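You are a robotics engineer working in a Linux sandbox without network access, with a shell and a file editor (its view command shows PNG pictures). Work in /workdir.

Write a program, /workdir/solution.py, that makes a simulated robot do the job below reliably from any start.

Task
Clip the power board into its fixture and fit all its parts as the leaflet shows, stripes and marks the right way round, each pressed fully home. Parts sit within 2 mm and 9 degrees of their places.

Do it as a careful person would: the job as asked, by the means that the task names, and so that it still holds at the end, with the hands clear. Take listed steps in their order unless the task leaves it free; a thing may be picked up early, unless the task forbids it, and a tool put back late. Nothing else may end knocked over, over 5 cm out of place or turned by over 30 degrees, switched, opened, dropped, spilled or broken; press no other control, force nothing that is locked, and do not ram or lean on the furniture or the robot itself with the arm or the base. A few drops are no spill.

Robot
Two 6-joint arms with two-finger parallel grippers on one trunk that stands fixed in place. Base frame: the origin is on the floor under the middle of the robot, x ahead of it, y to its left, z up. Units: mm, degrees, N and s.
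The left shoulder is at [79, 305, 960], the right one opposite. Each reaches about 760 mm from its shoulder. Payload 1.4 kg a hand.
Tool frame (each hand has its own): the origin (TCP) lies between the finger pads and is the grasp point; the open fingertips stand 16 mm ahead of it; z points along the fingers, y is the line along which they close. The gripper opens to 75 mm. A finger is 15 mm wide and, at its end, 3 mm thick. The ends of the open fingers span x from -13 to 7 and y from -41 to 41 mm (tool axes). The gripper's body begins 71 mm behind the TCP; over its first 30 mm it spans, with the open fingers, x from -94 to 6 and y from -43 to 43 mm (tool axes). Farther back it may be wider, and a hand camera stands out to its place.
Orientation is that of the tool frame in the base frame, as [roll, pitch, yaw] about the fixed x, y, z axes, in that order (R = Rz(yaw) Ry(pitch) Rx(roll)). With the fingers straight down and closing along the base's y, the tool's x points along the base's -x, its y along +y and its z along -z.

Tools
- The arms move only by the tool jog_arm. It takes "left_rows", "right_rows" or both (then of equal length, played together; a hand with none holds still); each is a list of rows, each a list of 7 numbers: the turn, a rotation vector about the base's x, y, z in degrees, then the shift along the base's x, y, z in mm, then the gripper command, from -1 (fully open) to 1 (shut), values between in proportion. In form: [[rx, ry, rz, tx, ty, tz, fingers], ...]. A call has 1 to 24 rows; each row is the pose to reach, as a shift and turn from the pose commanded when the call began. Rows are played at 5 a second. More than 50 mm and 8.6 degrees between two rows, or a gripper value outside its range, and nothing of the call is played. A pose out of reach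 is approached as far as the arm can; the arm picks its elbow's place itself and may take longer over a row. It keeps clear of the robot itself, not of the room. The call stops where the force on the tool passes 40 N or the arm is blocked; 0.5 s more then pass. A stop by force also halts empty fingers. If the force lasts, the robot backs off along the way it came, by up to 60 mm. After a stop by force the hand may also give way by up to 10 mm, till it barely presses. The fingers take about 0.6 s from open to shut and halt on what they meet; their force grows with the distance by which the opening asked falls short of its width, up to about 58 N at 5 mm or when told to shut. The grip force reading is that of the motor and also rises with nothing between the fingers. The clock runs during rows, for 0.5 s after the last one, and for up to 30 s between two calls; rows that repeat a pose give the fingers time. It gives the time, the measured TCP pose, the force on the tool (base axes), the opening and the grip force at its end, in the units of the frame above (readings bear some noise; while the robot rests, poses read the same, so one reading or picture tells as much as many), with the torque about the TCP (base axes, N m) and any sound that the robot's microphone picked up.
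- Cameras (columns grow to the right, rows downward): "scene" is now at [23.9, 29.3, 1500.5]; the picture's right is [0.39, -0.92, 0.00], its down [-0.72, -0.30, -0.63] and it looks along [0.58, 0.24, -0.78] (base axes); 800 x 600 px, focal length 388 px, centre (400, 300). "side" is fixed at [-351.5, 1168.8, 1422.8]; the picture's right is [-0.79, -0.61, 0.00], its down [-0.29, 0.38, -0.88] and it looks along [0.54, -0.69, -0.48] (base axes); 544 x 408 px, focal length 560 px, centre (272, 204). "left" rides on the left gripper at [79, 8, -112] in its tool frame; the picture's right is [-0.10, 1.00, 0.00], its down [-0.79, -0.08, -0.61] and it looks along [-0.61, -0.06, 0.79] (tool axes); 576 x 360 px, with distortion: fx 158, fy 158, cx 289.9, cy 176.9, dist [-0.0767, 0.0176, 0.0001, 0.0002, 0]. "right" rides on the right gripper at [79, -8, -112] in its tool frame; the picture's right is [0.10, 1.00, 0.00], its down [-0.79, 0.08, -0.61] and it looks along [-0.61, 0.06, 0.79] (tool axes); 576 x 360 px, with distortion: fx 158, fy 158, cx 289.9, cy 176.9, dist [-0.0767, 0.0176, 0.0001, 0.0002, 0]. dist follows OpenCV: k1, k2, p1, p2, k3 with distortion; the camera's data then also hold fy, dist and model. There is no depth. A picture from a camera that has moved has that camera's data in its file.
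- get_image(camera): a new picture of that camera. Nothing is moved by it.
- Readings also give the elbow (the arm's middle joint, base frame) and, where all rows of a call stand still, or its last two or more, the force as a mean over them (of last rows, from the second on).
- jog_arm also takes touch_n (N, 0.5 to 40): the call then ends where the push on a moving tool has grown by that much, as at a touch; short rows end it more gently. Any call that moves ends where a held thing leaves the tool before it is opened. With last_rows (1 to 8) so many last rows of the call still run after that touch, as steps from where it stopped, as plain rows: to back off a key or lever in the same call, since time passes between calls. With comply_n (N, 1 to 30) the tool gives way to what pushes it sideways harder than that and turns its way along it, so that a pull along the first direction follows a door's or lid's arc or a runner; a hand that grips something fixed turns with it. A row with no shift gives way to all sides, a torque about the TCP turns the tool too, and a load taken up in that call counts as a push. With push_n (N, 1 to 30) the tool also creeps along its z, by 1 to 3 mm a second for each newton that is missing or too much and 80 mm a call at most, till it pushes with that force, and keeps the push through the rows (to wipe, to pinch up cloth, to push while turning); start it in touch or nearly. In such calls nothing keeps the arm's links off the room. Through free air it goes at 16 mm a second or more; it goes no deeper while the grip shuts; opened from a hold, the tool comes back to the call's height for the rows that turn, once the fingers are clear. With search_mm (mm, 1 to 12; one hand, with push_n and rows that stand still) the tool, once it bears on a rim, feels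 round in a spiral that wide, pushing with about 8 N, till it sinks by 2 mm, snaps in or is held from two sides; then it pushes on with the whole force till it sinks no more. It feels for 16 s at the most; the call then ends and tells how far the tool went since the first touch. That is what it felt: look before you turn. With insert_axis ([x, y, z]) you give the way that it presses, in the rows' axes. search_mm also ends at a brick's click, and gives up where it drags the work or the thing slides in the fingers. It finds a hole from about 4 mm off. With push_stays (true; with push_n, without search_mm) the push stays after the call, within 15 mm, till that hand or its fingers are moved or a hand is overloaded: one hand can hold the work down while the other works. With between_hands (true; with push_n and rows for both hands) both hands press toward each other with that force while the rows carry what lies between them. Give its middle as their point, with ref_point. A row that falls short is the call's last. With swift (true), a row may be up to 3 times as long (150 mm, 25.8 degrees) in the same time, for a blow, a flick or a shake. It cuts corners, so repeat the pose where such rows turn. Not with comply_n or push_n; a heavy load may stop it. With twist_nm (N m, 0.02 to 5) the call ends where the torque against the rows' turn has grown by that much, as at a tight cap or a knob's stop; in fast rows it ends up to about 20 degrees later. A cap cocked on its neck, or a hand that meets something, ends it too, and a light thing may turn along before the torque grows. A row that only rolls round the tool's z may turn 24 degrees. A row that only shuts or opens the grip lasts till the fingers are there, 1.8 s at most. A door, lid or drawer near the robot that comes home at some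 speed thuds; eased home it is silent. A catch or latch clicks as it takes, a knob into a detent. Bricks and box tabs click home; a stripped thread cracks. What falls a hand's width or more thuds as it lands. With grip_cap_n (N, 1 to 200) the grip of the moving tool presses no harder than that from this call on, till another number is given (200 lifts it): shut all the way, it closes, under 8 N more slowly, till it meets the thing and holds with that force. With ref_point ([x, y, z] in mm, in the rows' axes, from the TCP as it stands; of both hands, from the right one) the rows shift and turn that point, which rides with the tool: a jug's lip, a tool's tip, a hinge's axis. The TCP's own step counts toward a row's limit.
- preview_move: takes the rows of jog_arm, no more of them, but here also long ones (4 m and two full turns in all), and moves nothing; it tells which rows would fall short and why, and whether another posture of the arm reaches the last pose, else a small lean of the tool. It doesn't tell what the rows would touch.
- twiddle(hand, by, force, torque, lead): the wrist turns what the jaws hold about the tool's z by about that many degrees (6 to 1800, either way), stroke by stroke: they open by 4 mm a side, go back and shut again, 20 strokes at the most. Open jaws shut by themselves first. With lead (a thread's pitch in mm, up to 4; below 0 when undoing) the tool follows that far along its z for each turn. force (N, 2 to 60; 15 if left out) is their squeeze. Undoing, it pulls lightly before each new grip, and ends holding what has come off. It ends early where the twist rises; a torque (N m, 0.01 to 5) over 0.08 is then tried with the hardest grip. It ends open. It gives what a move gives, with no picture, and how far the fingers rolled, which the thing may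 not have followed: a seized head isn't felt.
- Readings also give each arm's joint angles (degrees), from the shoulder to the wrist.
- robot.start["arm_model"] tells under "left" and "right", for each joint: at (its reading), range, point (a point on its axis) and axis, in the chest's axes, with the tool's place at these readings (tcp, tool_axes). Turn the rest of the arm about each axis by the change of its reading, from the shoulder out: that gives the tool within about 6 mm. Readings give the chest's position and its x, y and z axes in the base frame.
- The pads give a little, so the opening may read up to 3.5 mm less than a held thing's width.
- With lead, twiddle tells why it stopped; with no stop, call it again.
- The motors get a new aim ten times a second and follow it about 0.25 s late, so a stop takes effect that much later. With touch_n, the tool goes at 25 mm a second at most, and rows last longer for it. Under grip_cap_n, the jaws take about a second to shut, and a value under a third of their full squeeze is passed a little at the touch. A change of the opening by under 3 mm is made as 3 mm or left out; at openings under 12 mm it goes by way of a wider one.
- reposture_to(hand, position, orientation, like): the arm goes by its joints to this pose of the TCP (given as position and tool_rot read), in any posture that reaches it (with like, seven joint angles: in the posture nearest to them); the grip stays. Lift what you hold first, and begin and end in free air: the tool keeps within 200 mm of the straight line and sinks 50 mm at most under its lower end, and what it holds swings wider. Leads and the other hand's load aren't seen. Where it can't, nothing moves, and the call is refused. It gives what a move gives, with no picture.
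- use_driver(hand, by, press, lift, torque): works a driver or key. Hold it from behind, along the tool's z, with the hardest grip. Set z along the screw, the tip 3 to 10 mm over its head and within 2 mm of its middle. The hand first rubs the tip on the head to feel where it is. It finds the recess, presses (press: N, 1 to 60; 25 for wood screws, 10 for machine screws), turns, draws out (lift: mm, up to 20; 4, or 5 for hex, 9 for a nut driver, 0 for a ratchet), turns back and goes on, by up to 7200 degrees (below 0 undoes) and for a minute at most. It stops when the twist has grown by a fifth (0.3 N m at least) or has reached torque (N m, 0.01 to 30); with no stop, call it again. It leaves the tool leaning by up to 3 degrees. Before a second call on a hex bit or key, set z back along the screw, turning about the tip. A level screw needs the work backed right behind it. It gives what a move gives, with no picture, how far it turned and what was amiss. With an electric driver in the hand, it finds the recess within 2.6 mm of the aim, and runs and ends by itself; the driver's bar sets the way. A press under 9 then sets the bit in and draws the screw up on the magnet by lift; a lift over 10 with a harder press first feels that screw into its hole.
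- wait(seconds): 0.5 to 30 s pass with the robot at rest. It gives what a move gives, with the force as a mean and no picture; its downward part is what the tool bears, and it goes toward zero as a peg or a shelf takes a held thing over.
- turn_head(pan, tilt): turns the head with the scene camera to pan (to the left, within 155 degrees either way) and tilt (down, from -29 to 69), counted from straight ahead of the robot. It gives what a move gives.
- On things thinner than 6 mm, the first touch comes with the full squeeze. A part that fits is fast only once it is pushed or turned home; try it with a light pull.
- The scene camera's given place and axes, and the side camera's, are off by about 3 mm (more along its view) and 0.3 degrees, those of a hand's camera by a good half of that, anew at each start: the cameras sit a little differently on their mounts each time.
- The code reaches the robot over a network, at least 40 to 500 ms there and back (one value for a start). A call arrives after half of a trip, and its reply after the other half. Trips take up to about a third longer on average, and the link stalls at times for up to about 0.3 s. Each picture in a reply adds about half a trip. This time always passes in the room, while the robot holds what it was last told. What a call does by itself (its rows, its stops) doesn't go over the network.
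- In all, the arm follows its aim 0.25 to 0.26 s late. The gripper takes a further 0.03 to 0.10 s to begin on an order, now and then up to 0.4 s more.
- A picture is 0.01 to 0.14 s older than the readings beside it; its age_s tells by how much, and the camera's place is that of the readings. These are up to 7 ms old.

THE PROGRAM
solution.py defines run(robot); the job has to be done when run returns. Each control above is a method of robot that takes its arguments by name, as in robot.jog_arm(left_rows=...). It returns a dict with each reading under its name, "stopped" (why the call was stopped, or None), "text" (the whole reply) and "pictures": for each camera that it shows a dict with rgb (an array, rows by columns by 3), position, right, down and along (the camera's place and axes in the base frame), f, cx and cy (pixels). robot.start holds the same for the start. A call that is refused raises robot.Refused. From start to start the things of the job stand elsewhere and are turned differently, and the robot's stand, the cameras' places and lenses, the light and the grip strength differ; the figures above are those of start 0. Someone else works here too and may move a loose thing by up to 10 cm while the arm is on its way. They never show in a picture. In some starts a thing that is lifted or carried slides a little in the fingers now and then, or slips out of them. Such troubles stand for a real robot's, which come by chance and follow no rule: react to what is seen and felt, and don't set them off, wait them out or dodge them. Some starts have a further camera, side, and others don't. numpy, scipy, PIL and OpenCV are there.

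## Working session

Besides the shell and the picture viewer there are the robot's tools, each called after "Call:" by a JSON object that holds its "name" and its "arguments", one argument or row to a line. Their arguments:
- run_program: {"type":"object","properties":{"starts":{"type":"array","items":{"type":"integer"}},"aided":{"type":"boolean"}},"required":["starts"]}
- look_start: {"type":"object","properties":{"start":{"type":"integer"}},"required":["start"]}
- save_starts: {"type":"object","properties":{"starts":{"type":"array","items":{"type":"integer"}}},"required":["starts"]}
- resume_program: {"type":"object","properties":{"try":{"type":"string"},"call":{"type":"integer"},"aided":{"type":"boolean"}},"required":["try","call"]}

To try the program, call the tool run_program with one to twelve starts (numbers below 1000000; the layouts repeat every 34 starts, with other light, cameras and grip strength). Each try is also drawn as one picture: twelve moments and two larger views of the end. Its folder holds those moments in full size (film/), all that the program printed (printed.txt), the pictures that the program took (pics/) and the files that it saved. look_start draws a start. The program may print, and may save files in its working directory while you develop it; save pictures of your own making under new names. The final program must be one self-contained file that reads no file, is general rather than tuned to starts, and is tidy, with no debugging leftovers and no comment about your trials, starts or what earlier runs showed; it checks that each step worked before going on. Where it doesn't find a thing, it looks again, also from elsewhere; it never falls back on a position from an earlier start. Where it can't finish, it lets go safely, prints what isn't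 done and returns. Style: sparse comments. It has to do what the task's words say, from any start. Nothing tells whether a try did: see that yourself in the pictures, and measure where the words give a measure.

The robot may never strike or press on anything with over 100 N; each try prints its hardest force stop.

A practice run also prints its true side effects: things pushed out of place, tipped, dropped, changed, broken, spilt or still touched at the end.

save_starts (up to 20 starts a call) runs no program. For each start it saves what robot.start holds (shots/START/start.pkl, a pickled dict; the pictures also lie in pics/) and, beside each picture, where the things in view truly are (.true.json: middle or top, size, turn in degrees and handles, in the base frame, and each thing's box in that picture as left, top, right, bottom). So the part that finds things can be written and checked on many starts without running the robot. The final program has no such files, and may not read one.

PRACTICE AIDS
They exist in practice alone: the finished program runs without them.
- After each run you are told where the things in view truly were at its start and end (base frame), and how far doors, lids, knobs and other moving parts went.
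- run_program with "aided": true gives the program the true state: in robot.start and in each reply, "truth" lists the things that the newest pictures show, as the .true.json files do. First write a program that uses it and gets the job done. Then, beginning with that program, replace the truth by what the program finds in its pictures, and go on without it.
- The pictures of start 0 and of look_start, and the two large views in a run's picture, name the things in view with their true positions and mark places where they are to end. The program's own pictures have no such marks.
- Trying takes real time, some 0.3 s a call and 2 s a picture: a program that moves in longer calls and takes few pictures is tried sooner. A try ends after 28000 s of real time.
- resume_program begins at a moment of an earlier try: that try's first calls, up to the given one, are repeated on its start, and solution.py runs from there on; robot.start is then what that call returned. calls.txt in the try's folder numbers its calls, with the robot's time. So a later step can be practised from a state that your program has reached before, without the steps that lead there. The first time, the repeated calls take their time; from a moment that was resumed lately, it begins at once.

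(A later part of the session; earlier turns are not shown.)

```bash
cd /workdir; cat src/c_vision.py
```

```text
# ---------------------------------------------------------------- seeing: draw a model, compare it with a picture

def blur(img, sigma):
    return cv2.GaussianBlur(img, (0, 0), sigma).reshape(img.shape)


def grow(mask, n):
    return cv2.dilate(mask.astype(np.uint8), cv2.getStructuringElement(cv2.MORPH_ELLIPSE, (2 * n + 1,) * 2)) > 0


def fill_in(img, known, sigma=1.5):
    """Spreads the known pixels of a picture over the rest."""
    w = known.astype(np.float32)[..., None]
    total, weight = 1e-6 * (img * w).sum((0, 1)) / max(w.sum(), 1), 1e-6
    for s, share in ((sigma, 1.0), (3 * sigma, 0.003)):
        total, weight = total + share * blur(img * w, s), weight + share * blur(w, s)
    return np.where(w > 0, img, total / weight).astype(np.float32)


class Lens:
    def __init__(self, data):
        self.f, self.centre = data["f"], np.array([data["cx"], data["cy"]]) - 0.5
        self.dist = list(data.get("dist", [0.0] * 5))
        self.height, self.width = data["rgb"].shape[:2]
        self.softness = 1.0
        grid = np.stack(np.meshgrid(np.arange(-1, self.width + 1), np.arange(-1, self.height + 1)), -1).astype(float)
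        xy = (grid - self.centre) / self.f
        for _ in range(25 if any(self.dist) else 0):
            xy += 0.7 * (grid - self.pixels(xy)) / self.f
        self.slopes = xy.astype(np.float32)

    def pixels(self, xy):
        k1, k2, p1, p2 = self.dist[:4]
        x, y = xy[..., 0], xy[..., 1]
        r2 = x * x + y * y
        scale = 1 + r2 * (k1 + k2 * r2) + 2 * (p1 * y + p2 * x)
        return np.stack([x * scale + p2 * r2, y * scale + p1 * r2], -1) * self.f + self.centre

    def project(self, P):
        return self.pixels(np.clip(P[..., :2] / np.maximum(P[..., 2:], 1.0), -4, 4))

    def rays(self, box, fine=1):
        u0, v0, u1, v1 = box
        xy = self.slopes[v0:v1 + 2, u0:u1 + 2]
        if fine > 1:
            xy = cv2.resize(xy, None, fx=fine, fy=fine, interpolation=cv2.INTER_LINEAR)
        xy = xy[fine:-fine, fine:-fine]
        return np.dstack([xy, np.ones(xy.shape[:2], np.float32)])

    def window(self, T, solid, pad):
        """The pixels that a solid may cover, with its frame T given in the camera's."""
        P = apply(T, solid.corners)
        if P[:, 2].max() < 5:
            return 0, 0, 0, 0
        if solid.half.max() > 15:
            P = (P[:, None, None] + (P[None, :, None] - P[:, None, None]) * np.linspace(0, 0.5, 5)[:, None]).reshape(-1, 3)
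        uv = self.project(P)
        size = (self.width, self.height)
        lo, hi = np.clip(np.floor(uv.min(0)) - pad, 0, size), np.clip(np.ceil(uv.max(0)) + pad + 1, 0, size)
        return int(lo[0]), int(lo[1]), int(hi[0]), int(hi[1])


@dataclass
class Picture:
    lens: Lens
    rgb: np.ndarray
    camera: np.ndarray
    others: list = field(default_factory=list)

    def project(self, P):
        return self.lens.project(apply(inv(self.camera), P))

    def ray(self, u, v):
        at = np.full((1, 1, 2), (u + 1, v + 1), np.float32)
        return self.camera[:3, :3] @ [*cv2.remap(self.lens.slopes, at, None, cv2.INTER_LINEAR, borderMode=cv2.BORDER_REPLICATE)[0, 0], 1]

    def on_level(self, u, v, z):
        d = self.ray(u, v)
        return self.camera[:3, 3] + d * (z - self.camera[2, 3]) / d[2]


def cast(lens, model, T, box, fine=1):
    """Depth, paint and normal for each ray in a window; T is the model's frame in the camera's."""
    eye = inv(T)[:3, 3].astype(np.float32)
    rays = lens.rays(box, fine) @ T[:3, :3].astype(np.float32)
    D = np.ascontiguousarray(np.moveaxis(rays, 2, 0))
    D[np.abs(D) < 1e-6] = 1e-6
    depth = np.full(D.shape[1:], np.inf, np.float32)
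    which = np.zeros(D.shape[1:], np.int16)
    for k, solid in enumerate(model.solids):
        u0, v0, u1, v1 = lens.window(T, solid, 1) if depth.size > 6000 else box
        cut = np.s_[max(v0 - box[1], 0) * fine:max(v1 - box[1], 0) * fine, max(u0 - box[0], 0) * fine:max(u1 - box[0], 0) * fine]
        d, o, half = D[(slice(None),) + cut], (eye - solid.centre).astype(np.float32), solid.half.astype(np.float32)
        enter, leave = np.float32(1), depth[cut]
        for plane in solid.planes.astype(np.float32):
            toward = np.tensordot(plane[:3], d, 1)
            t = -(plane[:3] @ eye + plane[3]) / toward
            enter, leave = np.where(toward < 0, np.maximum(enter, t), enter), np.where(toward > 0, np.minimum(leave, t), leave)
        for a in range(3) if solid.axis is None else (solid.axis,):
            mid, reach = -o[a] / d[a], half[a] / np.abs(d[a])
            enter, leave = np.maximum(enter, mid - reach), np.minimum(leave, mid + reach)
        if solid.axis is not None:
            a, b = (solid.axis + 1) % 3, (solid.axis + 2) % 3
            dd = d[a] * d[a] + d[b] * d[b]
            mid = -(o[a] * d[a] + o[b] * d[b]) / dd
            reach = np.sqrt(np.maximum(half[a] ** 2 * dd - (o[a] * d[b] - o[b] * d[a]) ** 2, 0)) / dd
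            enter, leave = np.maximum(enter, mid - reach), np.minimum(leave, mid + reach)
        hit = enter < leave
        depth[cut][hit], which[cut][hit] = enter[hit], k
    return depth, which, rays, eye


class Drawing:
    """A model as a camera would see it, split into layers of one paint and one direction each."""

    def __init__(self, lens, model, T, box, fine=2):
        depth, which, rays, eye = cast(lens, model, T, box, fine)
        h, w = depth.shape[0] // fine, depth.shape[1] // fine
        v, u = np.nonzero(np.isfinite(depth))
        k, t = which[v, u], depth[v, u]
        P = eye + rays[v, u] * t[:, None]
        centres, halves, axes, paints = (np.array([getattr(s, n) for s in model.solids], float)[k]
                                         for n in ("centre", "half", "axis", "paint"))
        rel = P - centres
        face = np.argmax(np.abs(rel) - halves, 1)
        N = np.eye(3)[face] * np.sign(rel)
        along = np.arange(3) == axes[:, None]
        curved = along.any(1) & (((np.abs(rel) - halves) * along).sum(1) < -0.01)
        N[curved] = (rel / halves * ~along)[curved]
        for n, solid in enumerate(model.solids):
            if len(solid.planes):
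                N[k == n] = solid.planes[np.argmax(P[k == n] @ solid.planes[:, :3].T + solid.planes[:, 3], 1), :3]
        paints = paints.astype(int)
        if model.marks:
            model.marks(P, N, paints)
        cell = (v // fine) * w + u // fine
        cells, groups, shares = np.repeat(cell, 3), (6 * paints[:, None] + 2 * np.arange(3) + (N < 0)).ravel(), (N * N).ravel()
        used = shares > 1e-3
        cells, groups, shares = cells[used], groups[used], shares[used]
        if model.ink is not None:
            top = (paints == PAINT["resist"]) & (N[:, 2] > 0.9)
            col, row = (P[top, 0] + 100) / INK_STEP, (65 - P[top, 1]) / INK_STEP
            ink = model.ink[np.clip(row.astype(int), 0, model.ink.shape[0] - 1), np.clip(col.astype(int), 0, model.ink.shape[1] - 1)]
            cells, groups, shares = np.r_[cells, cell[top]], np.r_[groups, np.full(len(ink), 6 * PAINT["ink"] + 4)], np.r_[shares, ink]
        present = np.bincount(groups, minlength=1) > 0
        self.groups = np.flatnonzero(present)
        n = max(len(self.groups), 1)
        layers = np.bincount(cells * n + (np.cumsum(present) - 1)[groups], shares, h * w * n) / fine ** 2
        self.layers = layers.reshape(h, w, n).astype(np.float32)
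        count = np.bincount(cell, minlength=h * w).reshape(h, w)
        self.cover = (count / fine ** 2).astype(np.float32)
        self.depth = (np.bincount(cell, t, h * w).reshape(h, w) / np.maximum(count, 1)).astype(np.float32)

    def colours(self, up):
        """Expected colour of each layer, lit from above; up is that direction in the model's frame."""
        facing = up[self.groups % 6 // 2] * (1 - 2 * (self.groups % 2))
        return COLOURS[self.groups // 6] * (0.68 + 0.32 * facing)[:, None].astype(np.float32)


def nearest(picture, box):
    """Depth of the other things in a window."""
    u0, v0, u1, v1 = box
    depth = np.full((v1 - v0, u1 - u0), np.inf, np.float32)
    for model, T in picture.others:
        T = inv(picture.camera) @ T
        a0, b0, a1, b1 = picture.lens.window(T, model.box, 1)
        a0, b0, a1, b1 = max(a0, u0), max(b0, v0), min(a1, u1), min(b1, v1)
        if a0 < a1 and b0 < b1:
            cut = np.s_[b0 - v0:b1 - v0, a0 - u0:a1 - u0]
            depth[cut] = np.minimum(depth[cut], cast(picture.lens, model, T, (a0, b0, a1, b1))[0])
    return depth


def band(img, weight, scale, wide):
    """What is left of a picture between a fine and a wide blur, from the pixels that count."""
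    def mean(s):
        return blur(img * weight, s) / (blur(weight, s) + 1e-4)
    return (mean(scale) if scale > 0.3 else img) - mean(wide)


def slope(img, axis):
    return cv2.Sobel(img, -1, 1 - axis, axis, ksize=1, scale=0.5).reshape(img.shape)


class Comparison:
    """A drawing laid over a picture, with its colours adapted to the light."""

    def __init__(self, picture, model, T, scale, fine=2):
        self.lens, self.T = picture.lens, inv(picture.camera) @ T
        self.box = u0, v0, u1, v1 = self.lens.window(self.T, model.box, int(6 + 4 * scale))
        self.count = 0
        if u1 - u0 < 8 or v1 - v0 < 8:
            return
        drawing = Drawing(self.lens, model, self.T, self.box, fine)
        inside = drawing.cover > 0
        if inside.sum() < 10:
            return
        self.seen = seen = picture.rgb[v0:v1, u0:u1].astype(np.float32)
        depth = fill_in(drawing.depth[..., None], inside)[..., 0]
        free = ~grow(nearest(picture, self.box) < np.where(inside, depth, np.inf), 1 + int(scale > 1))
        soft = self.lens.softness
        ground = fill_in(seen, free & ~grow(inside, int(round(1 + soft + 1.5 * scale))), 1.5 + scale)
        layers, cover = blur(drawing.layers, soft), blur(drawing.cover, soft)[..., None]
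        behind = ground * (1 - cover)
        region = free & (cover[..., 0] > 0.02)
        self.visible = (free & inside).sum() / inside.sum()
        if region.sum() < 10:
            return
        A, b, usual = layers[region], (seen - behind)[region], drawing.colours(T[2, :3])
        guess = A @ usual
        usual *= np.clip((guess * b).sum() / (guess * guess).sum(), 0.5, 1.7)
        tie = (25 / LEEWAY[drawing.groups // 6]) ** 2 + (0.02 + 0.7 * scale ** 2) * (A * A).sum(0)
        self.tints = np.linalg.solve(A.T @ A + np.diag(tie), A.T @ b + tie[:, None] * usual).astype(np.float32)
        self.drawn = behind + layers @ self.tints
        self.expected = behind + layers @ usual
        self.free, self.region, self.ground, self.groups = free, region, ground, drawing.groups

        weight, wide = free.astype(np.float32)[..., None], 2.2 + 2 * scale
        self.target, source = band(seen, weight, scale, wide), band(self.drawn, weight, scale, wide)
        own = layers @ self.tints
        gx, gy = (band(slope(own, k) - ground * slope(cover, k), weight, scale, wide) for k in (0, 1))
        strength = (gx * gx + gy * gy).sum(2)
        use = grow(inside, int(2 + scale)) & ~grow(~free, 1)
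        use[:2], use[-2:], use[:, :2], use[:, -2:] = False, False, False, False
        self.use = use
        if scale > 1.5:
            use = use & (np.add(*np.indices(use.shape)) % 2 == 0) & (np.arange(u1 - u0) % int(scale) == 0)
        if use.sum() > 3000:
            use = use & (strength > np.partition(strength[use], -3000)[-3000])
        v, u = np.nonzero(use)
        self.count = len(u)
        self.points = apply(inv(self.T), self.lens.rays(self.box)[v, u] * depth[v, u, None])
        self.source, self.slope = source[v, u], np.stack([gx[v, u], gy[v, u]], -1)
        self.whole = source

    def sample(self, T):
        uv = (self.lens.project(apply(T, self.points)) - self.box[:2]).astype(np.float32)
        return cv2.remap(self.target, uv[None, :, 0], uv[None, :, 1], cv2.INTER_CUBIC, borderMode=cv2.BORDER_REPLICATE)[0]

    def refine(self, prior, information, rounds=5):
        """Moves the model to fit; prior is its expected frame in the camera's."""
        T = self.T
        base = self.lens.project(apply(T, self.points))
        steps = np.r_[[0.05] * 3, [0.001] * 3]
        flow = np.stack([self.lens.project(apply(T @ twist(d), self.points)) - base for d in np.diag(steps)], -1) / steps
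        J = np.einsum("ncu,nup->ncp", self.slope, flow)
        contrast = (self.slope ** 2).sum((1, 2))
        level = 0.5 * np.percentile(contrast, 80) + 4
        for _ in range(rounds):
            r = self.sample(T) - self.source
            miss = (r * r).sum(1)
            w = 1 / (contrast + level) / (1 + miss / (2.5 * np.median(miss) + 0.3 * contrast + 10))
            w *= min(1.0, 600 / len(w)) ** 0.5 / 0.6
            Jw = (J * w[:, None, None]).reshape(-1, 6)
            H = Jw.T @ J.reshape(-1, 6)
            step = -np.linalg.solve(H + information, Jw.T @ r.ravel() + information @ untwist(inv(prior) @ T))
            T = T @ twist(step)
        seen = self.sample(T)
        self.match = (seen * self.source).sum() / math.sqrt((seen * seen).sum() * (self.source ** 2).sum() + 1e-6)
        seen, source = squash(seen[None]), squash(self.source[None])
        self.gain = (2 * seen * source - source * source).sum()
        return T, H


@dataclass
class Estimate:
    T: np.ndarray
    cov: np.ndarray
    match: float = 0.0
    gain: float = 0.0
    last: Comparison = None


def fit(picture, model, T, cov, scales=(1.5, 0.7, 0, 0), start=None):
    """The pose of a model that best explains a picture, given a pose T that is known with covariance cov."""
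    information, prior = np.linalg.inv(cov), inv(picture.camera) @ T
    result = Estimate(T if start is None else start, cov)
    for scale in scales:
        comparison = Comparison(picture, model, result.T, scale, 1 if scale > 1 else 2)
        if comparison.count < 12:
            return Estimate(T, cov)
        found, H = comparison.refine(prior, information)
        result = Estimate(picture.camera @ found, np.linalg.inv(H + information), comparison.match, comparison.gain, comparison)
    return result


def squash(img):
    return img / np.sqrt((img * img).sum(2, keepdims=True) + 150)


def shades(rgb):
    """Two channels of hue, which light and shadow leave alone, and a weak one of brightness."""
    r, g, b = np.moveaxis(np.asarray(rgb, np.float32), -1, 0)
    total = np.maximum(r + g + b, 0) + 45
    return np.stack([230 * (r - g) / total, 135 * (r + g - 2 * b) / total, 32 * np.log(total)], -1)


class Search:
    """Tries many poses of a thing around one place in a picture."""

    def __init__(self, picture, place, size, reach):
        self.picture, self.lens = picture, picture.lens
        centre = apply(inv(picture.camera), place)
        self.box = u0, v0, u1, v1 = self.lens.window(pose(None, centre), Solid("black", *[size + reach] * 2, min(size / 3, 15)), 6)
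        self.usable = min(u1 - u0, v1 - v0) > 16
        if not self.usable:
            return
        per_mm = self.lens.f / centre[2]
        self.scale = np.clip(min(0.05 * size, 4) * per_mm, 0.4, 4)
        self.reach = int(reach * per_mm) + 1
        seen = picture.rgb[v0:v1, u0:u1].astype(np.float32)
        free = ~grow(nearest(picture, self.box) < centre[2] + size / 2, 1)
        self.ground = np.median(seen[free] if free.any() else seen.reshape(-1, 3), 0)
        self.light = np.clip(self.ground.sum() / 280, 0.6, 1.2)
        free = free.astype(np.float32)[..., None]
        self.wide = 2.2 + 2 * self.scale
        self.pad = int(size * per_mm)
        pad = ((self.pad,) * 2,) * 2
        self.target = np.pad(squash(band(shades(seen), free, self.scale, self.wide)) * free, pad + ((0, 0),))
        self.free = np.pad(free[..., 0], pad)

    def score(self, model, T):
        """How much of the picture the model explains near T, and the pose shifted along the level to where it does."""
        C = inv(self.picture.camera) @ T
        box = u0, v0, u1, v1 = self.lens.window(C, model.box, int(self.wide))
        corner, size = np.array([u0 - self.box[0], v0 - self.box[1]]) + self.pad, np.array([u1 - u0, v1 - v0])
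        lo, hi = np.maximum(corner - self.reach, 0), np.minimum(corner + size + self.reach, self.free.shape[::-1])
        cut = np.s_[lo[1]:hi[1], lo[0]:hi[0]]
        if size.min() < 6 or (hi - lo < size).any():
            return -1e9, T
        drawing = Drawing(self.lens, model, C, box, 1)
        if not len(drawing.groups):
            return -1e9, T
        drawn = drawing.layers @ drawing.colours(T[2, :3]) * self.light + (1 - drawing.cover[..., None]) * self.ground
        drawn = shades(blur(drawn, self.lens.softness))
        template = squash(blur(drawn, self.scale) - blur(drawn, self.wide))
        template *= grow(drawing.cover > 0, 2)[..., None]
        gain = 2 * cv2.matchTemplate(self.target[cut], template, cv2.TM_CCORR)
        gain -= 0.8 * cv2.matchTemplate(self.free[cut], (template * template).sum(2), cv2.TM_CCORR)
        _, best, _, spot = cv2.minMaxLoc(gain)
        middle = apply(T, model.middle)
        uv = self.picture.project(middle) + spot + lo - corner
        return best, shifted(T, self.picture.on_level(*uv, middle[2]) - middle)

    def best(self, model, poses, keep):
        """The best poses that differ from each other."""
        found = []
        for gain, T in sorted((self.score(model, T) for T in poses) if self.usable else [], key=lambda g: -g[0]):
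            if gain > 0 and len(found) < keep and all(angle(T, other) > 35 for _, other in found):
                found.append((gain, T))
        return found


def lying(rests, place, level, step=20):
    """Poses of a thing at rest on a level."""
    return [pose(rz(yaw), [*place[:2], level]) @ rest for rest in rests for yaw in rad(np.arange(0, 360, step))]
```

```bash
cd /workdir; cat src/d_robot.py src/e_grasps.py
```

```text
# ---------------------------------------------------------------- the robot and what it knows

class Trouble(Exception):
    """A step did not go as it should."""


class Belief:
    """The joint uncertainty of the arms' errors and the things' poses."""

    def __init__(self):
        self.cov, self.spans = np.zeros((0, 0)), {}

    def reset(self, owner, cov):
        if owner not in self.spans:
            self.spans[owner] = slice(len(self.cov), len(self.cov) + len(cov))
            self.cov = np.pad(self.cov, (0, len(cov)))
        span = self.spans[owner]
        self.cov[span], self.cov[:, span] = 0, 0
        self.cov[span, span] = cov

    def of(self, owner):
        return self.cov[self.spans[owner], self.spans[owner]]

    def blur(self, owner, cov, first=0, keep=1.0):
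        span = slice(self.spans[owner].start + first, self.spans[owner].start + first + len(cov))
        self.cov[span] *= keep
        self.cov[:, span] *= keep
        self.cov[span, span] += cov

    def effect(self, owner, J, first=0):
        H, start = np.zeros((6, len(self.cov))), self.spans[owner].start + first
        H[:, start:start + J.shape[1]] = J
        return H

    def update(self, H, before, after, change):
        K = self.cov @ H.T @ np.linalg.inv(before)
        self.cov -= K @ (before - after) @ K.T
        self.cov = (self.cov + self.cov.T) / 2
        for owner, span in self.spans.items():
            owner.correct(K[span] @ change)


class Thing:
    """Something to be moved; its pose T is given in the tool frame while an arm holds it."""

    def __init__(self, belief, name, kind, T, cov):
        self.belief, self.name, self.kind, self.model = belief, name, kind, kind.model
        self.width, self.rivals, self.eyes, self.slot = 0, [], [], None
        self.put(T, cov)

    def put(self, T, cov, holder=None):
        self.T, self.holder = T, holder
        self.belief.reset(self, cov)

    def correct(self, change):
        self.T = self.T @ twist(change)

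    @property
    def world(self):
        return self.holder.tool @ self.T if self.holder else self.T

    @property
    def middle(self):
        return apply(self.world, self.model.middle)

    @property
    def grasp(self):
        return Grasps(inv(self.T)[None], np.array([self.width]), np.zeros(1))

    def doubt(self, shift, turn):
        """A spread about the middle, along the axes of the world or of the tool that holds it."""
        return spread(shift, turn, pose(self.T[:3, :3].T, self.model.middle))

    def effect(self):
        H = self.belief.effect(self, np.eye(6))
        return H + adjoint(inv(self.T)) @ self.holder.effect() if self.holder else H


TIP = np.array([0.0, 0.0, 12.0])
MIDDLE = pose(None, (450, 0, 760))
WOBBLE = spread(0.8, 0.25, pose(None, (-20, 0, -60)))


class Arm:
    """One arm. Its errors are those of its stand, its joints' zeros, the posture at hand and its camera's seat."""

    def __init__(self, rig, hand):
        self.rig, self.hand, self.belief = rig, hand, rig.belief
        self.errors, self.droop, self.lag = np.zeros(24), rad([0, -0.1, -0.12, 0, 0, 0]), np.zeros(6)
        self.order, self.q, self.opening, self.strain, self.clamped = None, None, 75.0, np.zeros(6), 0
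        self.belief.reset(self, block_diag(spread(15, 1), np.diag(rad([2.0] * 6) ** 2), WOBBLE, spread(2.5, 0.25)))

    def read(self, reply, anew):
        self.reading = pose(Rotation.from_euler("xyz", reply[self.hand + "_tool_rot"], degrees=True).as_matrix(),
                            reply[self.hand + "_position"])
        self.force, self.gap = np.array(reply[self.hand + "_force"]), reply[self.hand + "_finger_gap"]
        q = inverse(self.hand, self.reading)
        if self.q is not None:
            moved = np.abs(q - self.q)
            keep = math.exp(-deg(moved.sum()) / 90)
            self.errors[12:18] *= keep
            self.belief.blur(self, (1 - keep ** 2) * WOBBLE, 12, keep)
            pull = np.tanh((inverse(self.hand, self.order) - self.droop - self.strain / STIFFNESS - q) / (0.4 * FRICTION))
            self.lag = np.where(moved > rad(0.6), pull, np.clip(self.lag + (q - self.q) / BACKLASH, -1, 1))
        if anew:
            self.order = self.reading
        self.q, self.bent = q, sag(self.hand, q) - BACKLASH * self.lag - GIVE * self.strain

    def correct(self, change):
        self.errors += change

    @property
    def stand(self):
        return MIDDLE @ twist(self.errors[:6]) @ inv(MIDDLE)

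    def poses(self, q):
        """Where the tool truly is at these readings."""
        return self.stand @ forward(self.hand, q + self.errors[6:12] + self.bent) @ twist(self.errors[12:18])

    def joints(self, T):
        """The readings at which the tool is truly at these poses."""
        q = inverse(self.hand, inv(self.stand) @ T @ inv(twist(self.errors[12:18]))) - self.errors[6:12]
        return q - (sag(self.hand, q) if q.ndim == 1 else self.bent)

    @property
    def tool(self):
        return self.poses(self.q)

    @property
    def tip(self):
        return apply(self.tool, TIP)

    @property
    def eye(self):
        return apply(self.tool, self.seat[:3, 3])

    @property
    def seat(self):
        return mount(self.hand) @ twist(self.errors[18:])

    def effect(self):
        """How the errors move the tool, in its own frame."""
        frames = links(self.hand, self.q + self.errors[6:12])
        ways, points = axes(self.hand, frames)
        back = inv(frames[-1])
        by_joints = adjoint(back) @ np.vstack([np.cross(points, ways).T, ways.T])
        return self.belief.effect(self, np.hstack([adjoint(back @ MIDDLE), by_joints, np.eye(6)]))

    def play(self, orders, **options):
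        """Runs through poses of the robot's own reckoning; tells whether nothing held it up."""
        for k in range(0, len(orders), 24):
            part = orders[k:k + 24]
            rows = [[*deg(rotvec(T[:3, :3] @ self.order[:3, :3].T)).tolist(), *(T[:3, 3] - self.order[:3, 3]).tolist(),
                     float(np.clip(1 - self.opening / 37.5, -1, 1))] for T in part]
            reply = self.rig.robot.jog_arm(**{self.hand + "_rows": rows}, **options)
            short = "out of reach" in reply["text"]
            if reply["stopped"] or short:
                self.strain = np.zeros(6)
                self.rig.take(reply, self)
                if short:
                    self.reset()
            else:
                self.order = part[-1]
                self.rig.take(reply)
            if self.gap < self.clamped - 4:
                raise Trouble(f"the {self.hand} hand lost its hold")
            if reply["stopped"] or short:
                return False
        return True

    def follow(self, path, push=0.0, at=None, **options):
        """Runs through joint angles, leading each joint by its friction, and comes to bear down on a point."""
        most, last, orders = FRICTION + BACKLASH, self.q - BACKLASH * self.lag - GIVE * self.strain, []
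        give, before = GIVE + 1 / STIFFNESS, self.strain
        lead = np.clip(inverse(self.hand, self.order) - last - self.droop - give * before, -most, most)
        ways, points = axes(self.hand, links(self.hand, self.q + self.errors[6:12]))
        lever = apply(inv(self.stand), self.tip if at is None else at) - points
        self.strain = np.cross(ways, lever) @ (-push / 1000 * self.stand[2, :3])
        for q, strain in zip(path, np.linspace(before, self.strain, len(path) + 1)[1:]):
            share = np.minimum(np.abs(q - last) / rad(0.08), 1)
            lead, last = lead + share * (most * np.sign(q - last) - lead), q
            orders.append(forward(self.hand, np.clip(q + lead + self.droop + give * strain, *(LIMITS + (0.005, -0.005)).T)))
        return self.play(fill(self.order, orders), **options)

    def glide(self, *goals, step=15, **options):
        """Moves the tool along straight lines."""
        return self.follow([self.joints(T) for T in fill(self.tool, goals, step, step / 3)], **options)

    def settle(self, goal, within=1.0, step=8):
        """Glides to a pose, and makes up for what friction leaves short."""
        for _ in range(4):
            if not self.glide(goal, step=step):
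                raise Trouble(f"the {self.hand} hand was stopped")
            if norm(self.tip - apply(goal, TIP)) < within:
                break

    def bear(self, push, at=None):
        """Goes over to a downward force where the tool stands."""
        return self.follow([self.joints(self.tool)] * int(2 + max(push, 2 * norm(self.strain)) / 4), push, at)

    def reset(self):
        """Makes the robot's order known again, in free air."""
        turn = Rotation.from_matrix(self.reading[:3, :3]).as_euler("xyz", degrees=True)
        self.order = self.reading
        self.rig.take(self.rig.robot.reposture_to(hand=self.hand, position=self.order[:3, 3].tolist(), orientation=turn.tolist(),
                                                  like=self.rig.reply[self.hand + "_joint angles"]))

    def grip(self, opening, **options):
        self.opening, self.clamped = opening, 0
        self.play([self.order], **options)


def fill(start, goals, step=49, turn=8.4):
    """Poses along straight lines through the goals, in steps of limited size."""
    poses = []
    for goal in goals:
        d, v = goal[:3, 3] - start[:3, 3], Rotation.from_matrix(goal[:3, :3] @ start[:3, :3].T).as_rotvec()
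        n = math.ceil(max(norm(d) / step, deg(norm(v)) / turn, 1))
        poses += [pose(rotation(v * k / n) @ start[:3, :3], start[:3, 3] + d * k / n) for k in range(1, n + 1)]
        start = goal
    return poses


class Rig:
    """The robot's controls and cameras."""

    def __init__(self, robot):
        self.robot, self.belief = robot, Belief()
        self.arms = {hand: Arm(self, hand) for hand in SIDE}
        self.lenses = {name: Lens(robot.start["pictures"][name]) for name in ("scene", *SIDE)}
        for arm in self.arms.values():
            arm.read(robot.start, True)

    def take(self, reply, stopped=None):
        self.reply = reply
        for arm in self.arms.values():
            arm.read(reply, arm is stopped)

    def picture(self, name):
        data = self.robot.get_image(camera=name)["pictures"][name]
        R = Rotation.from_matrix(np.stack([data["right"], data["down"], data["along"]], 1)).as_matrix()
        return Picture(self.lenses[name], data["rgb"], pose(R, data["position"]))


# ---------------------------------------------------------------- room and grasps

def clearance(poses, balls, obstacles, most=30.0):
    """How far balls that ride on each of some poses stay from the obstacles, up to a most."""
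    P = apply(poses, balls[:, :3]).reshape(-1, 3).astype(np.float32)
    radii = np.tile(balls[:, 3], len(poses))
    gaps = np.full(len(P), most)
    for model, T in obstacles:
        Q = apply(inv(T), P)
        close = np.flatnonzero((np.abs(Q - model.box.centre) - model.box.half).max(1) - radii < gaps)
        if len(close):
            gaps[close] = np.minimum(gaps[close], model.distance(Q[close]) - radii[close])
    return gaps.reshape(len(poses), -1).min(1) if len(poses) else gaps


def height(poses, balls):
    return (poses[:, 2, :3] @ balls[:, :3].T - balls[:, 3]).min(1) + poses[:, 2, 3] - TABLE


def apart(hand, q, other):
    """Room between the arms' links, at joint angles of one and of the other."""
    gaps = norm(limbs(hand, q)[..., None, :] - limbs(OTHER[hand], other)[..., None, :, :], axis=-1) - 85
    gaps[..., -2:, -2:] = np.inf
    return gaps.min((-1, -2))


def rim(model, T):
    """Small balls on the edges of a thing."""
    P = np.concatenate([model.hull[::len(model.hull) // 24 + 1], model.box.corners * 0.5 + model.middle * 0.5])
    if model.box.half.max() > 50:
        P = np.concatenate([P, [(x, y, -0.8) for x in np.linspace(-100, 100, 11) for y in np.linspace(-65, 65, 8)]])
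    return np.c_[apply(T, P), np.zeros(len(P))]


@dataclass
class Grasps:
    """Tool poses in a part's frame, the part's width there, and what each costs."""
    T: np.ndarray
    width: np.ndarray
    cost: np.ndarray

    def __getitem__(self, which):
        return Grasps(self.T[which], self.width[which], self.cost[which])

    def __len__(self):
        return len(self.T)

    def plus(self, cost):
        """These grasps with a further cost, the cheapest first, without the impossible ones."""
        total = self.cost + cost
        return Grasps(self.T, self.width, total)[np.argsort(total)[:np.isfinite(total).sum()]]

    def sample(self, n):
        return self[draw(self.cost, n)]

    @staticmethod
    def join(sets):
        return Grasps(*(np.concatenate([getattr(s, name) for s in sets]) for name in ("T", "width", "cost")))


CHANCE = np.random.default_rng(0)


def draw(costs, n):
    """Which n to look into: mostly cheap ones."""
    return np.argsort(costs - 0.3 * CHANCE.gumbel(size=len(costs)))[:n]


def tight(gap, least):
    return np.where(gap > least, (2.2 / np.maximum(gap - least + 1.5, 1)) ** 2, np.inf)


def together(hand, givers, takers):
    """The cost of both grippers being on a part, for each pair of grasps."""
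    rel = inv(givers.T)[:, None] @ takers.T
    gaps = np.where(rel[..., 2, 2] < 0.6, 8.0, -1.0)
    for a, b in itertools.product(np.unique(givers.width), np.unique(takers.width)):
        for own, other, count in ((a, b + 10, 16), (a + 6, b, 16), (a, b + 10, None), (a + 6, b, None)):
            which = (gaps > 1) & (givers.width == a)[:, None] & (takers.width == b)
            room = clearance(rel[which], bulk(OTHER[hand], other)[:count], [(gripper(hand, own), np.eye(4))], 8.0)
            gaps[which] = np.minimum(gaps[which], room)
    return tight(gaps, 1)


def weakness(kind, face, T):
    """From 0 for a full grip to over 1 for one that can't be trusted."""
    u, v = (face.across + 1) % 3, (face.across + 2) % 3
    steps = np.linspace(-0.92, 0.92, 12)
    spots = np.tile(face.centre, (144, 1))
    spots[:, [u, v]] += np.array(list(itertools.product(steps, steps))) * face.half[[u, v]]
    x, _, z = np.moveaxis(apply(inv(T), spots), -1, 0)
    touch = (z < 16) & (z > -4) & (x < EDGE) & (x > FINGER[0][1] + 0.9 * (z - 16))
    count = touch.sum(1) + 1e-6
    centre = touch @ spots / count[:, None]
    reach = np.sqrt(np.maximum(touch @ (spots * spots).sum(1) / count - (centre * centre).sum(1), 1e-6))
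    narrow = min(face.half[u], face.half[v])
    area = count / 36 * face.half[u] * face.half[v] * max(3.5 / narrow, 1)
    off = norm((centre - kind.model.middle)[:, [k for k in (u, v) if k != 2]], axis=1) * (kind is not BOARD)
    return (2.0 / reach) ** 2 + (35 / area) ** 2 + (off / 9) ** 2


@lru_cache(None)
def grasps(kind, rough=False):
    """Ways to hold a part; the rough ones, end to end, only serve to move it on the table."""
    sets = []
    for face in [kind.ends] if rough else kind.pinches:
        a, u, v = face.across, (face.across + 1) % 3, (face.across + 2) % 3
        n = 12000 if kind.axis is None else 60000
        turn, flip = CHANCE.uniform(0, 2 * math.pi, n), CHANCE.choice((-1, 1), n)
        y, z = flip[:, None] * np.eye(3)[a], np.outer(np.cos(turn), np.eye(3)[u]) + np.outer(np.sin(turn), np.eye(3)[v])
        x = np.cross(y, z)
        tip = face.centre + CHANCE.uniform(-1, 1, (n, 3)) * np.maximum(face.half, 7) * (np.arange(3) != a)
        T, width = pose(np.stack([x, y, z], -1), tip - 16 * z - 0.75 * x), round(2 * face.half[a])
        cost = np.concatenate([weakness(kind, face, some) for some in np.array_split(T, n // 3000)])
        found = Grasps(T, np.full(n, width), cost + rough)[(cost < 1.3) & (((tip - face.centre) * z).sum(1) < 9)]
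        found = found[np.concatenate([clearance(some, bulk("left", width), [(kind.model, np.eye(4))], 1.0) > -1.2
                                      for some in np.array_split(found.T, n // 3000)])]
        if kind.axis is not None:
            found.T = pose(about(kind.axis, CHANCE.uniform(0, math.pi, len(found)))) @ found.T
        sets.append(found)
    return Grasps.join(sets)
```

```bash
cd /workdir; cat src/f_cell.py
```

```text
# ---------------------------------------------------------------- the bench: looking and moving about

SURE = 60


class View:
    """A picture from a hand's camera, good until something moves."""

    def __init__(self, bench, arm):
        self.bench, self.arm, self.shot = bench, arm, bench.rig.picture(arm.hand)

    def picture(self, thing=None):
        return Picture(self.shot.lens, self.shot.rgb, self.arm.tool @ self.arm.seat, self.bench.in_the_way(thing, self.arm))

    def expect(self, thing, T):
        """How the errors shift a thing against the camera, and how unsure that makes its place in the picture."""
        arm, belief = self.arm, self.bench.belief
        camera = adjoint(inv(arm.seat)) @ arm.effect() + belief.effect(arm, np.eye(6), 18)
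        H = thing.effect() - adjoint(inv(T) @ arm.tool @ arm.seat) @ camera
        middle = thing.model.middle
        sight = apply(inv(T) @ arm.tool @ arm.seat, (0, 0, 0)) - middle
        size = thing.model.box.half.max()
        noise = spread(0.15, 0.08 + 8 / size, pose(None, middle))
        noise[:3, :3] += np.outer(sight, sight) * (0.3 / size) ** 2
        return H, H @ belief.cov @ H.T + noise

    def measure(self, thing, start=None):
        picture, T = self.picture(thing), thing.world
        H, cov = self.expect(thing, T)
        corners, root = thing.model.box.corners, np.linalg.cholesky(cov)
        moves = np.array([picture.project(apply(T @ twist(d), corners)) - picture.project(apply(T, corners)) for d in root.T])
        doubt = np.median(np.sqrt((moves ** 2).sum((0, 2))))
        if doubt > 6 and start is None and thing.model.box.half.max() > 50:
            search = Search(picture, thing.middle, 170, 60)
            start = next((found for _, found in search.best(thing.model, [T @ pose(rz(a)) for a in (-0.1, 0, 0.1)], 1)), T)
        scales = [s for s in (4, 2.5, 1.5, 0.8) if s < doubt and s < 0.12 * thing.model.box.half.max()] + [0, 0]
        return fit(picture, thing.model, T, cov, scales, start)

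    def accept(self, thing, found):
        H, cov = self.expect(thing, thing.world)
        self.bench.belief.update(H, cov, found.cov, untwist(inv(thing.world) @ found.T))
        thing.eyes.append(self.arm.eye)

    def weigh(self, part):
        """Counts the picture for and against the other ways in which a part may be turned."""
        picture, T, loose = self.picture(part), part.world, spread(1, 4, pose(None, part.model.middle))
        cov, ways = self.expect(part, T)[1] + loose, [(np.eye(4), 0.0)] + part.rivals
        own = self.measure(part).T
        fits = [fit(picture, part.model, T @ F, carried(cov, inv(F)), (0.7, 0, 0), own @ F) for F, _ in ways]
        scores = np.array([score + found.gain for (_, score), found in zip(ways, fits)])
        best = int(np.argmax(scores))
        self.bench.weighed(part, ways, fits)
        if fits[best].match < 0.4:
            return
        F = ways[best][0]
        part.rivals = [(inv(F) @ way, score - scores[best]) for k, ((way, _), score) in enumerate(zip(ways, scores))
                       if k != best and score > scores[best] - SURE]
        if best:
            part.put(part.T @ F, carried(self.bench.belief.of(part) + loose, inv(F)), part.holder)

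    def observe(self, thing, least=0.5):
        found = self.measure(thing)
        if found.match >= least:
            self.accept(thing, found)
        self.bench.note(self, thing, found)
        return found.match >= least


def parking(hand):
    s = SIDE[hand]
    return inverse(hand, pose(aim(75 * s, 10), (150, 610 * s, 1000)))


class Bench:
    """The arms among the things on the table."""

    def __init__(self, robot):
        self.rig = Rig(robot)
        self.arms, self.belief = self.rig.arms, self.rig.belief
        self.fixture, self.board, self.clips, self.mounted = None, None, {}, False
        self.parts, self.furniture, self.hiders, self.unknown = [], [], [], []

    def note(self, view, thing, found):
        pass

    def weighed(self, part, ways, fits):
        pass

    def held(self, arm):
        return next((thing for thing in [self.board] + self.parts if thing and thing.holder is arm), None)

    def loose(self, *skip):
        return [(thing.model, thing.world) for thing in [self.board] + self.parts if thing and thing not in skip]

    def clip_poses(self):
        return [(CLIP, self.fixture.T @ wing(pivot, turn)) for pivot, turn in self.clips.items()]

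    def hands(self, *skip):
        return [(gripper(arm.hand, round(arm.gap)), arm.tool) for arm in self.arms.values() if arm not in skip]

    def in_the_way(self, thing, arm):
        """What may hide a thing from an arm's camera."""
        hands = self.hands(arm) + [(gripper(arm.hand, round(arm.gap), False), arm.tool)]
        if thing is self.fixture:
            return hands + self.loose()
        return hands + self.loose(thing, self.board) + (self.clip_poses() if thing is self.board else [])

    def obstacles(self, *skip):
        bolted = [(FIXTURE, self.fixture.T)] + self.clip_poses() if self.fixture else []
        return [(PLINTH, np.eye(4))] + self.furniture + self.hiders + self.unknown + bolted + self.loose(*skip)

    def room(self, arm, poses, alone=False):
        """Clearance of a hand and its load at some poses; alone, the other arm doesn't count."""
        load, balls, other = self.held(arm), bulk(arm.hand, round(max(arm.gap, arm.opening))), self.arms[OTHER[arm.hand]]
        if load:
            balls = np.r_[balls, rim(load.model, load.T)]
        obstacles = self.obstacles(load) + ([] if alone else self.hands(arm))
        room = np.minimum(clearance(poses, balls, obstacles, 40.0), height(poses, balls))
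        return room if alone else np.minimum(room, apart(arm.hand, arm.joints(poses), other.q))

    def route(self, arm, goal):
        """Rows that lead to some joint angles over everything, slower where there is little room."""
        start, end, best = arm.tool, arm.poses(goal), None
        for rise, fall, pull in ((0, 0, 0), (40, 0, 0), (0, 40, 0), (40, 40, 0), (90, 90, 0), (70, 70, 1), (150, 150, 0), (130, 130, 1)):
            stops = [shifted(T, h * (UP + pull * unit((150, 250 * SIDE[arm.hand], 0) - T[:3, 3] * (1, 1, 0))))
                     for T, h in ((start, rise), (end, fall)) if h]
            stops = [arm.q, *map(arm.joints, stops), goal]
            stops = np.clip(stops, *LIMITS.T)
            path = np.concatenate([stops[:1]] + [np.linspace(a, b, int(deg(np.abs(b - a).max()) / 2) + 5)[1:] for a, b in zip(stops, stops[1:])])
            poses = arm.poses(path)
            room, P = self.room(arm, poses), poses[:, :3, 3]
            need = np.minimum(np.minimum(room[0] + 0.3 * norm(P - P[0], axis=1), room[-1] + 0.3 * norm(P - P[-1], axis=1)) - 2, 25)
            if best is None or (room - need).min() > best[0]:
                best = (room - need).min(), path, poses, room
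            if best[0] >= 0:
                break
        if best[0] < -3:
            return None
        _, path, poses, room = best
        pace = np.clip(1.2 * room[1:], 10, 42)
        rows = np.r_[0, np.cumsum(np.maximum(norm(np.diff(poses[:, :3, 3], axis=0), axis=1), 6 * angle(poses[1:], poses[:-1])) / pace + 1e-6)]
        at = np.linspace(0, rows[-1], math.ceil(rows[-1]) + 1)[1:]
        return np.stack([np.interp(at, rows, q) for q in path.T], 1)

    def travel(self, arm, goal, opening=None):
        """Takes a hand to a pose, or to joint angles; the other arm makes way if it has to."""
        goal, other = goal if goal.ndim == 1 else arm.joints(goal), self.arms[OTHER[arm.hand]]
        arm.opening = arm.opening if opening is None else opening
        for last in (False, True):
            path = self.route(arm, goal)
            if path is not None and arm.follow([*path, goal]):
                moved = np.abs(path[-1] - path[max(len(path) - 3, 0)]) > rad(1)
                arm.droop = np.clip(arm.droop + 0.15 * moved * (goal + BACKLASH * arm.lag - arm.q), -0.008, 0.008)
                return
            if last or self.held(other) or np.abs(goal - parking(arm.hand)).max() < 0.01:
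                break
            self.park(other)
        raise Trouble(f"the {arm.hand} arm has no clear way")

    def park(self, arm):
        if np.abs(arm.q - parking(arm.hand)).max() > 0.1:
            self.travel(arm, parking(arm.hand))

    def make_way(self, arm, place):
        """Parks the other arm if it is near a place."""
        other = self.arms[OTHER[arm.hand]]
        if norm((np.r_[limbs(other.hand, other.q), [other.tip]] - place)[:, :2], axis=1).min() < 190:
            self.park(other)

    def viewpoints(self, arm, place, distances, yaws, leans, rolls=(0,), offs=(12,), asides=(0,)):
        """Reachable tool poses from which the camera sees a place, clear of its own fingers."""
        radial = deg(math.atan2(place[1] - 300 * SIDE[arm.hand], place[0] - 60))
        distance, yaw, lean, roll, off, aside = (g.ravel() for g in np.meshgrid(distances, np.add(yaws, radial), leans, rolls, offs, asides))
        R, sight = aim(yaw, lean, roll), distance[:, None] * (ry(rad(-off)) @ rx(rad(aside)) @ UP)
        poses = pose(R, place - (R @ (mount(arm.hand)[:3, 3] + sight)[..., None])[..., 0])
        return poses[(slack(arm.joints(poses)) > 6) & (height(poses, bulk(arm.hand, 75)) > 25)]

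    def vantages(self, arm, thing, others=()):
        """Poses for a good look at a thing that adds to the looks from some other cameras, and what each costs."""
        place, T, size = thing.middle, thing.world, max(norm(thing.model.box.half) / 50, 1)
        poses = self.viewpoints(arm, place, np.array((120, 160, 210, 270)) * size ** 0.5, range(-90, 91, 30), range(-10, 56, 13),
                                offs=(0, 17), asides=(-30, 0, 30))
        cameras = apply(poses, arm.seat[:3, 3])
        far = norm(place - cameras, axis=1)
        sight = (place - cameras) / far[:, None]
        cost = far / 110 / size + 0.3 * np.abs(arm.joints(poses) - arm.q).max(1) + np.maximum(sight[:, 2] + 0.5, 0) * 3
        cost += 0.6 * np.maximum(sight @ T[:3, 2] + 0.4, 0) + sum(2 * (sight @ unit(place - other)) ** 2 for other in others)
        spots = apply(T, thing.model.middle + CORNERS * thing.model.box.half * 0.6)
        uv = self.rig.lenses[arm.hand].project(apply(inv(poses @ arm.seat), apply(T, thing.model.box.corners)))
        cost += np.maximum(np.abs(uv - self.rig.lenses[arm.hand].centre) - (230, 155), 0).max((1, 2)) / 20
        lines = spots[:, None] + (cameras[:, None, None] - spots[:, None]) * np.geomspace(0.06, 0.9, 9)[:, None]
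        blockers = self.loose(thing, self.board) + self.unknown + self.hiders[:1] + (self.hands(arm) if thing.holder else [])
        hidden = clearance(pose(None, lines.reshape(-1, 3)), np.array([(0, 0, 0, 1.0)]), blockers, 1.0) < 0
        cost += 3 * hidden.reshape(lines.shape[:3]).any(2).mean(1)
        return poses[np.argsort(cost)], np.sort(cost)

    def face(self, arm, thing, others=(), shun=()):
        """Takes a hand's camera to a good look at a thing, keeping off some shapes; tells whether there is one."""
        poses, busy = self.vantages(arm, thing, others)[0][:200], self.held(self.arms[OTHER[arm.hand]]) is not None
        room = np.minimum(self.room(arm, poses, not busy), clearance(poses, bulk(arm.hand, round(arm.gap)), shun)) if len(poses) else []
        for last in (busy, True):
            for T in poses[np.greater(room, 24)][:8]:
                if self.route(arm, arm.joints(T)) is not None:
                    self.travel(arm, T)
                    return True
            if last:
                return False
            self.park(self.arms[OTHER[arm.hand]])

    def seat_camera(self, arm):
        """Finds how the camera sits, and how sharp it is, from its view of the open fingers."""
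        view, cov = View(self, arm), self.belief.of(arm)[18:, 18:]
        shot, model = view.shot, fingers(round(arm.gap))
        picture = Picture(shot.lens, shot.rgb, arm.seat, [(Model([Solid("black", (-100, 30), 80, (-90, -38))]), np.eye(4))])
        J = -adjoint(arm.seat)
        cov = J @ cov @ J.T + spread(0.1, 0.03)
        found = fit(picture, model, np.eye(4), cov, (2, 1, 0, 0))
        if found.match > 0.6:
            self.belief.update(self.belief.effect(arm, J, 18), cov, found.cov, untwist(found.T))
            self.focus(Picture(shot.lens, shot.rgb, picture.camera, picture.others), model, found.T)
        return found.match > 0.6

    @staticmethod
    def focus(picture, model, T):
        def match(softness):
            picture.lens.softness = softness
            return fit(picture, model, T, spread(0.2, 0.05), (0,)).match
        picture.lens.softness = max((0.45, 0.6, 0.75, 0.9, 1.1, 1.35), key=match)

    def calibrate(self, arm):
        """Learns an arm's errors by looking at the fixture from several sides."""
        place = self.fixture.T[:3, 3]
        poses = self.viewpoints(arm, place, (240, 330), range(-75, 76, 25), (-10, 10, 30, 50), (-20, 0, 20))
        joints = arm.joints(poses[(poses[:, 2, 3] > TABLE + 120) & (self.room(arm, poses, True) > 25)])
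        picks = [int(np.argmin(norm(joints - joints.mean(0), axis=1)))]
        while len(picks) < min(7, len(joints)):
            picks.append(int(np.argmax(norm(joints[:, None] - joints[picks], axis=2).min(1))))
        seated, seen, first = False, 0, picks[0]
        while picks:
            pick = first if first in picks else min(picks, key=lambda k: np.abs(joints[k] - arm.q).max())
            picks.remove(pick)
            self.travel(arm, joints[pick], 75)
            seated = seated or self.seat_camera(arm)
            seen += View(self, arm).observe(self.fixture, 0.45)
            if seen < 3:
                self.belief.blur(arm, spread(2.0, 0.2))
        if seen < 4:
            raise Trouble(f"the {arm.hand} camera can't make out the fixture")
```

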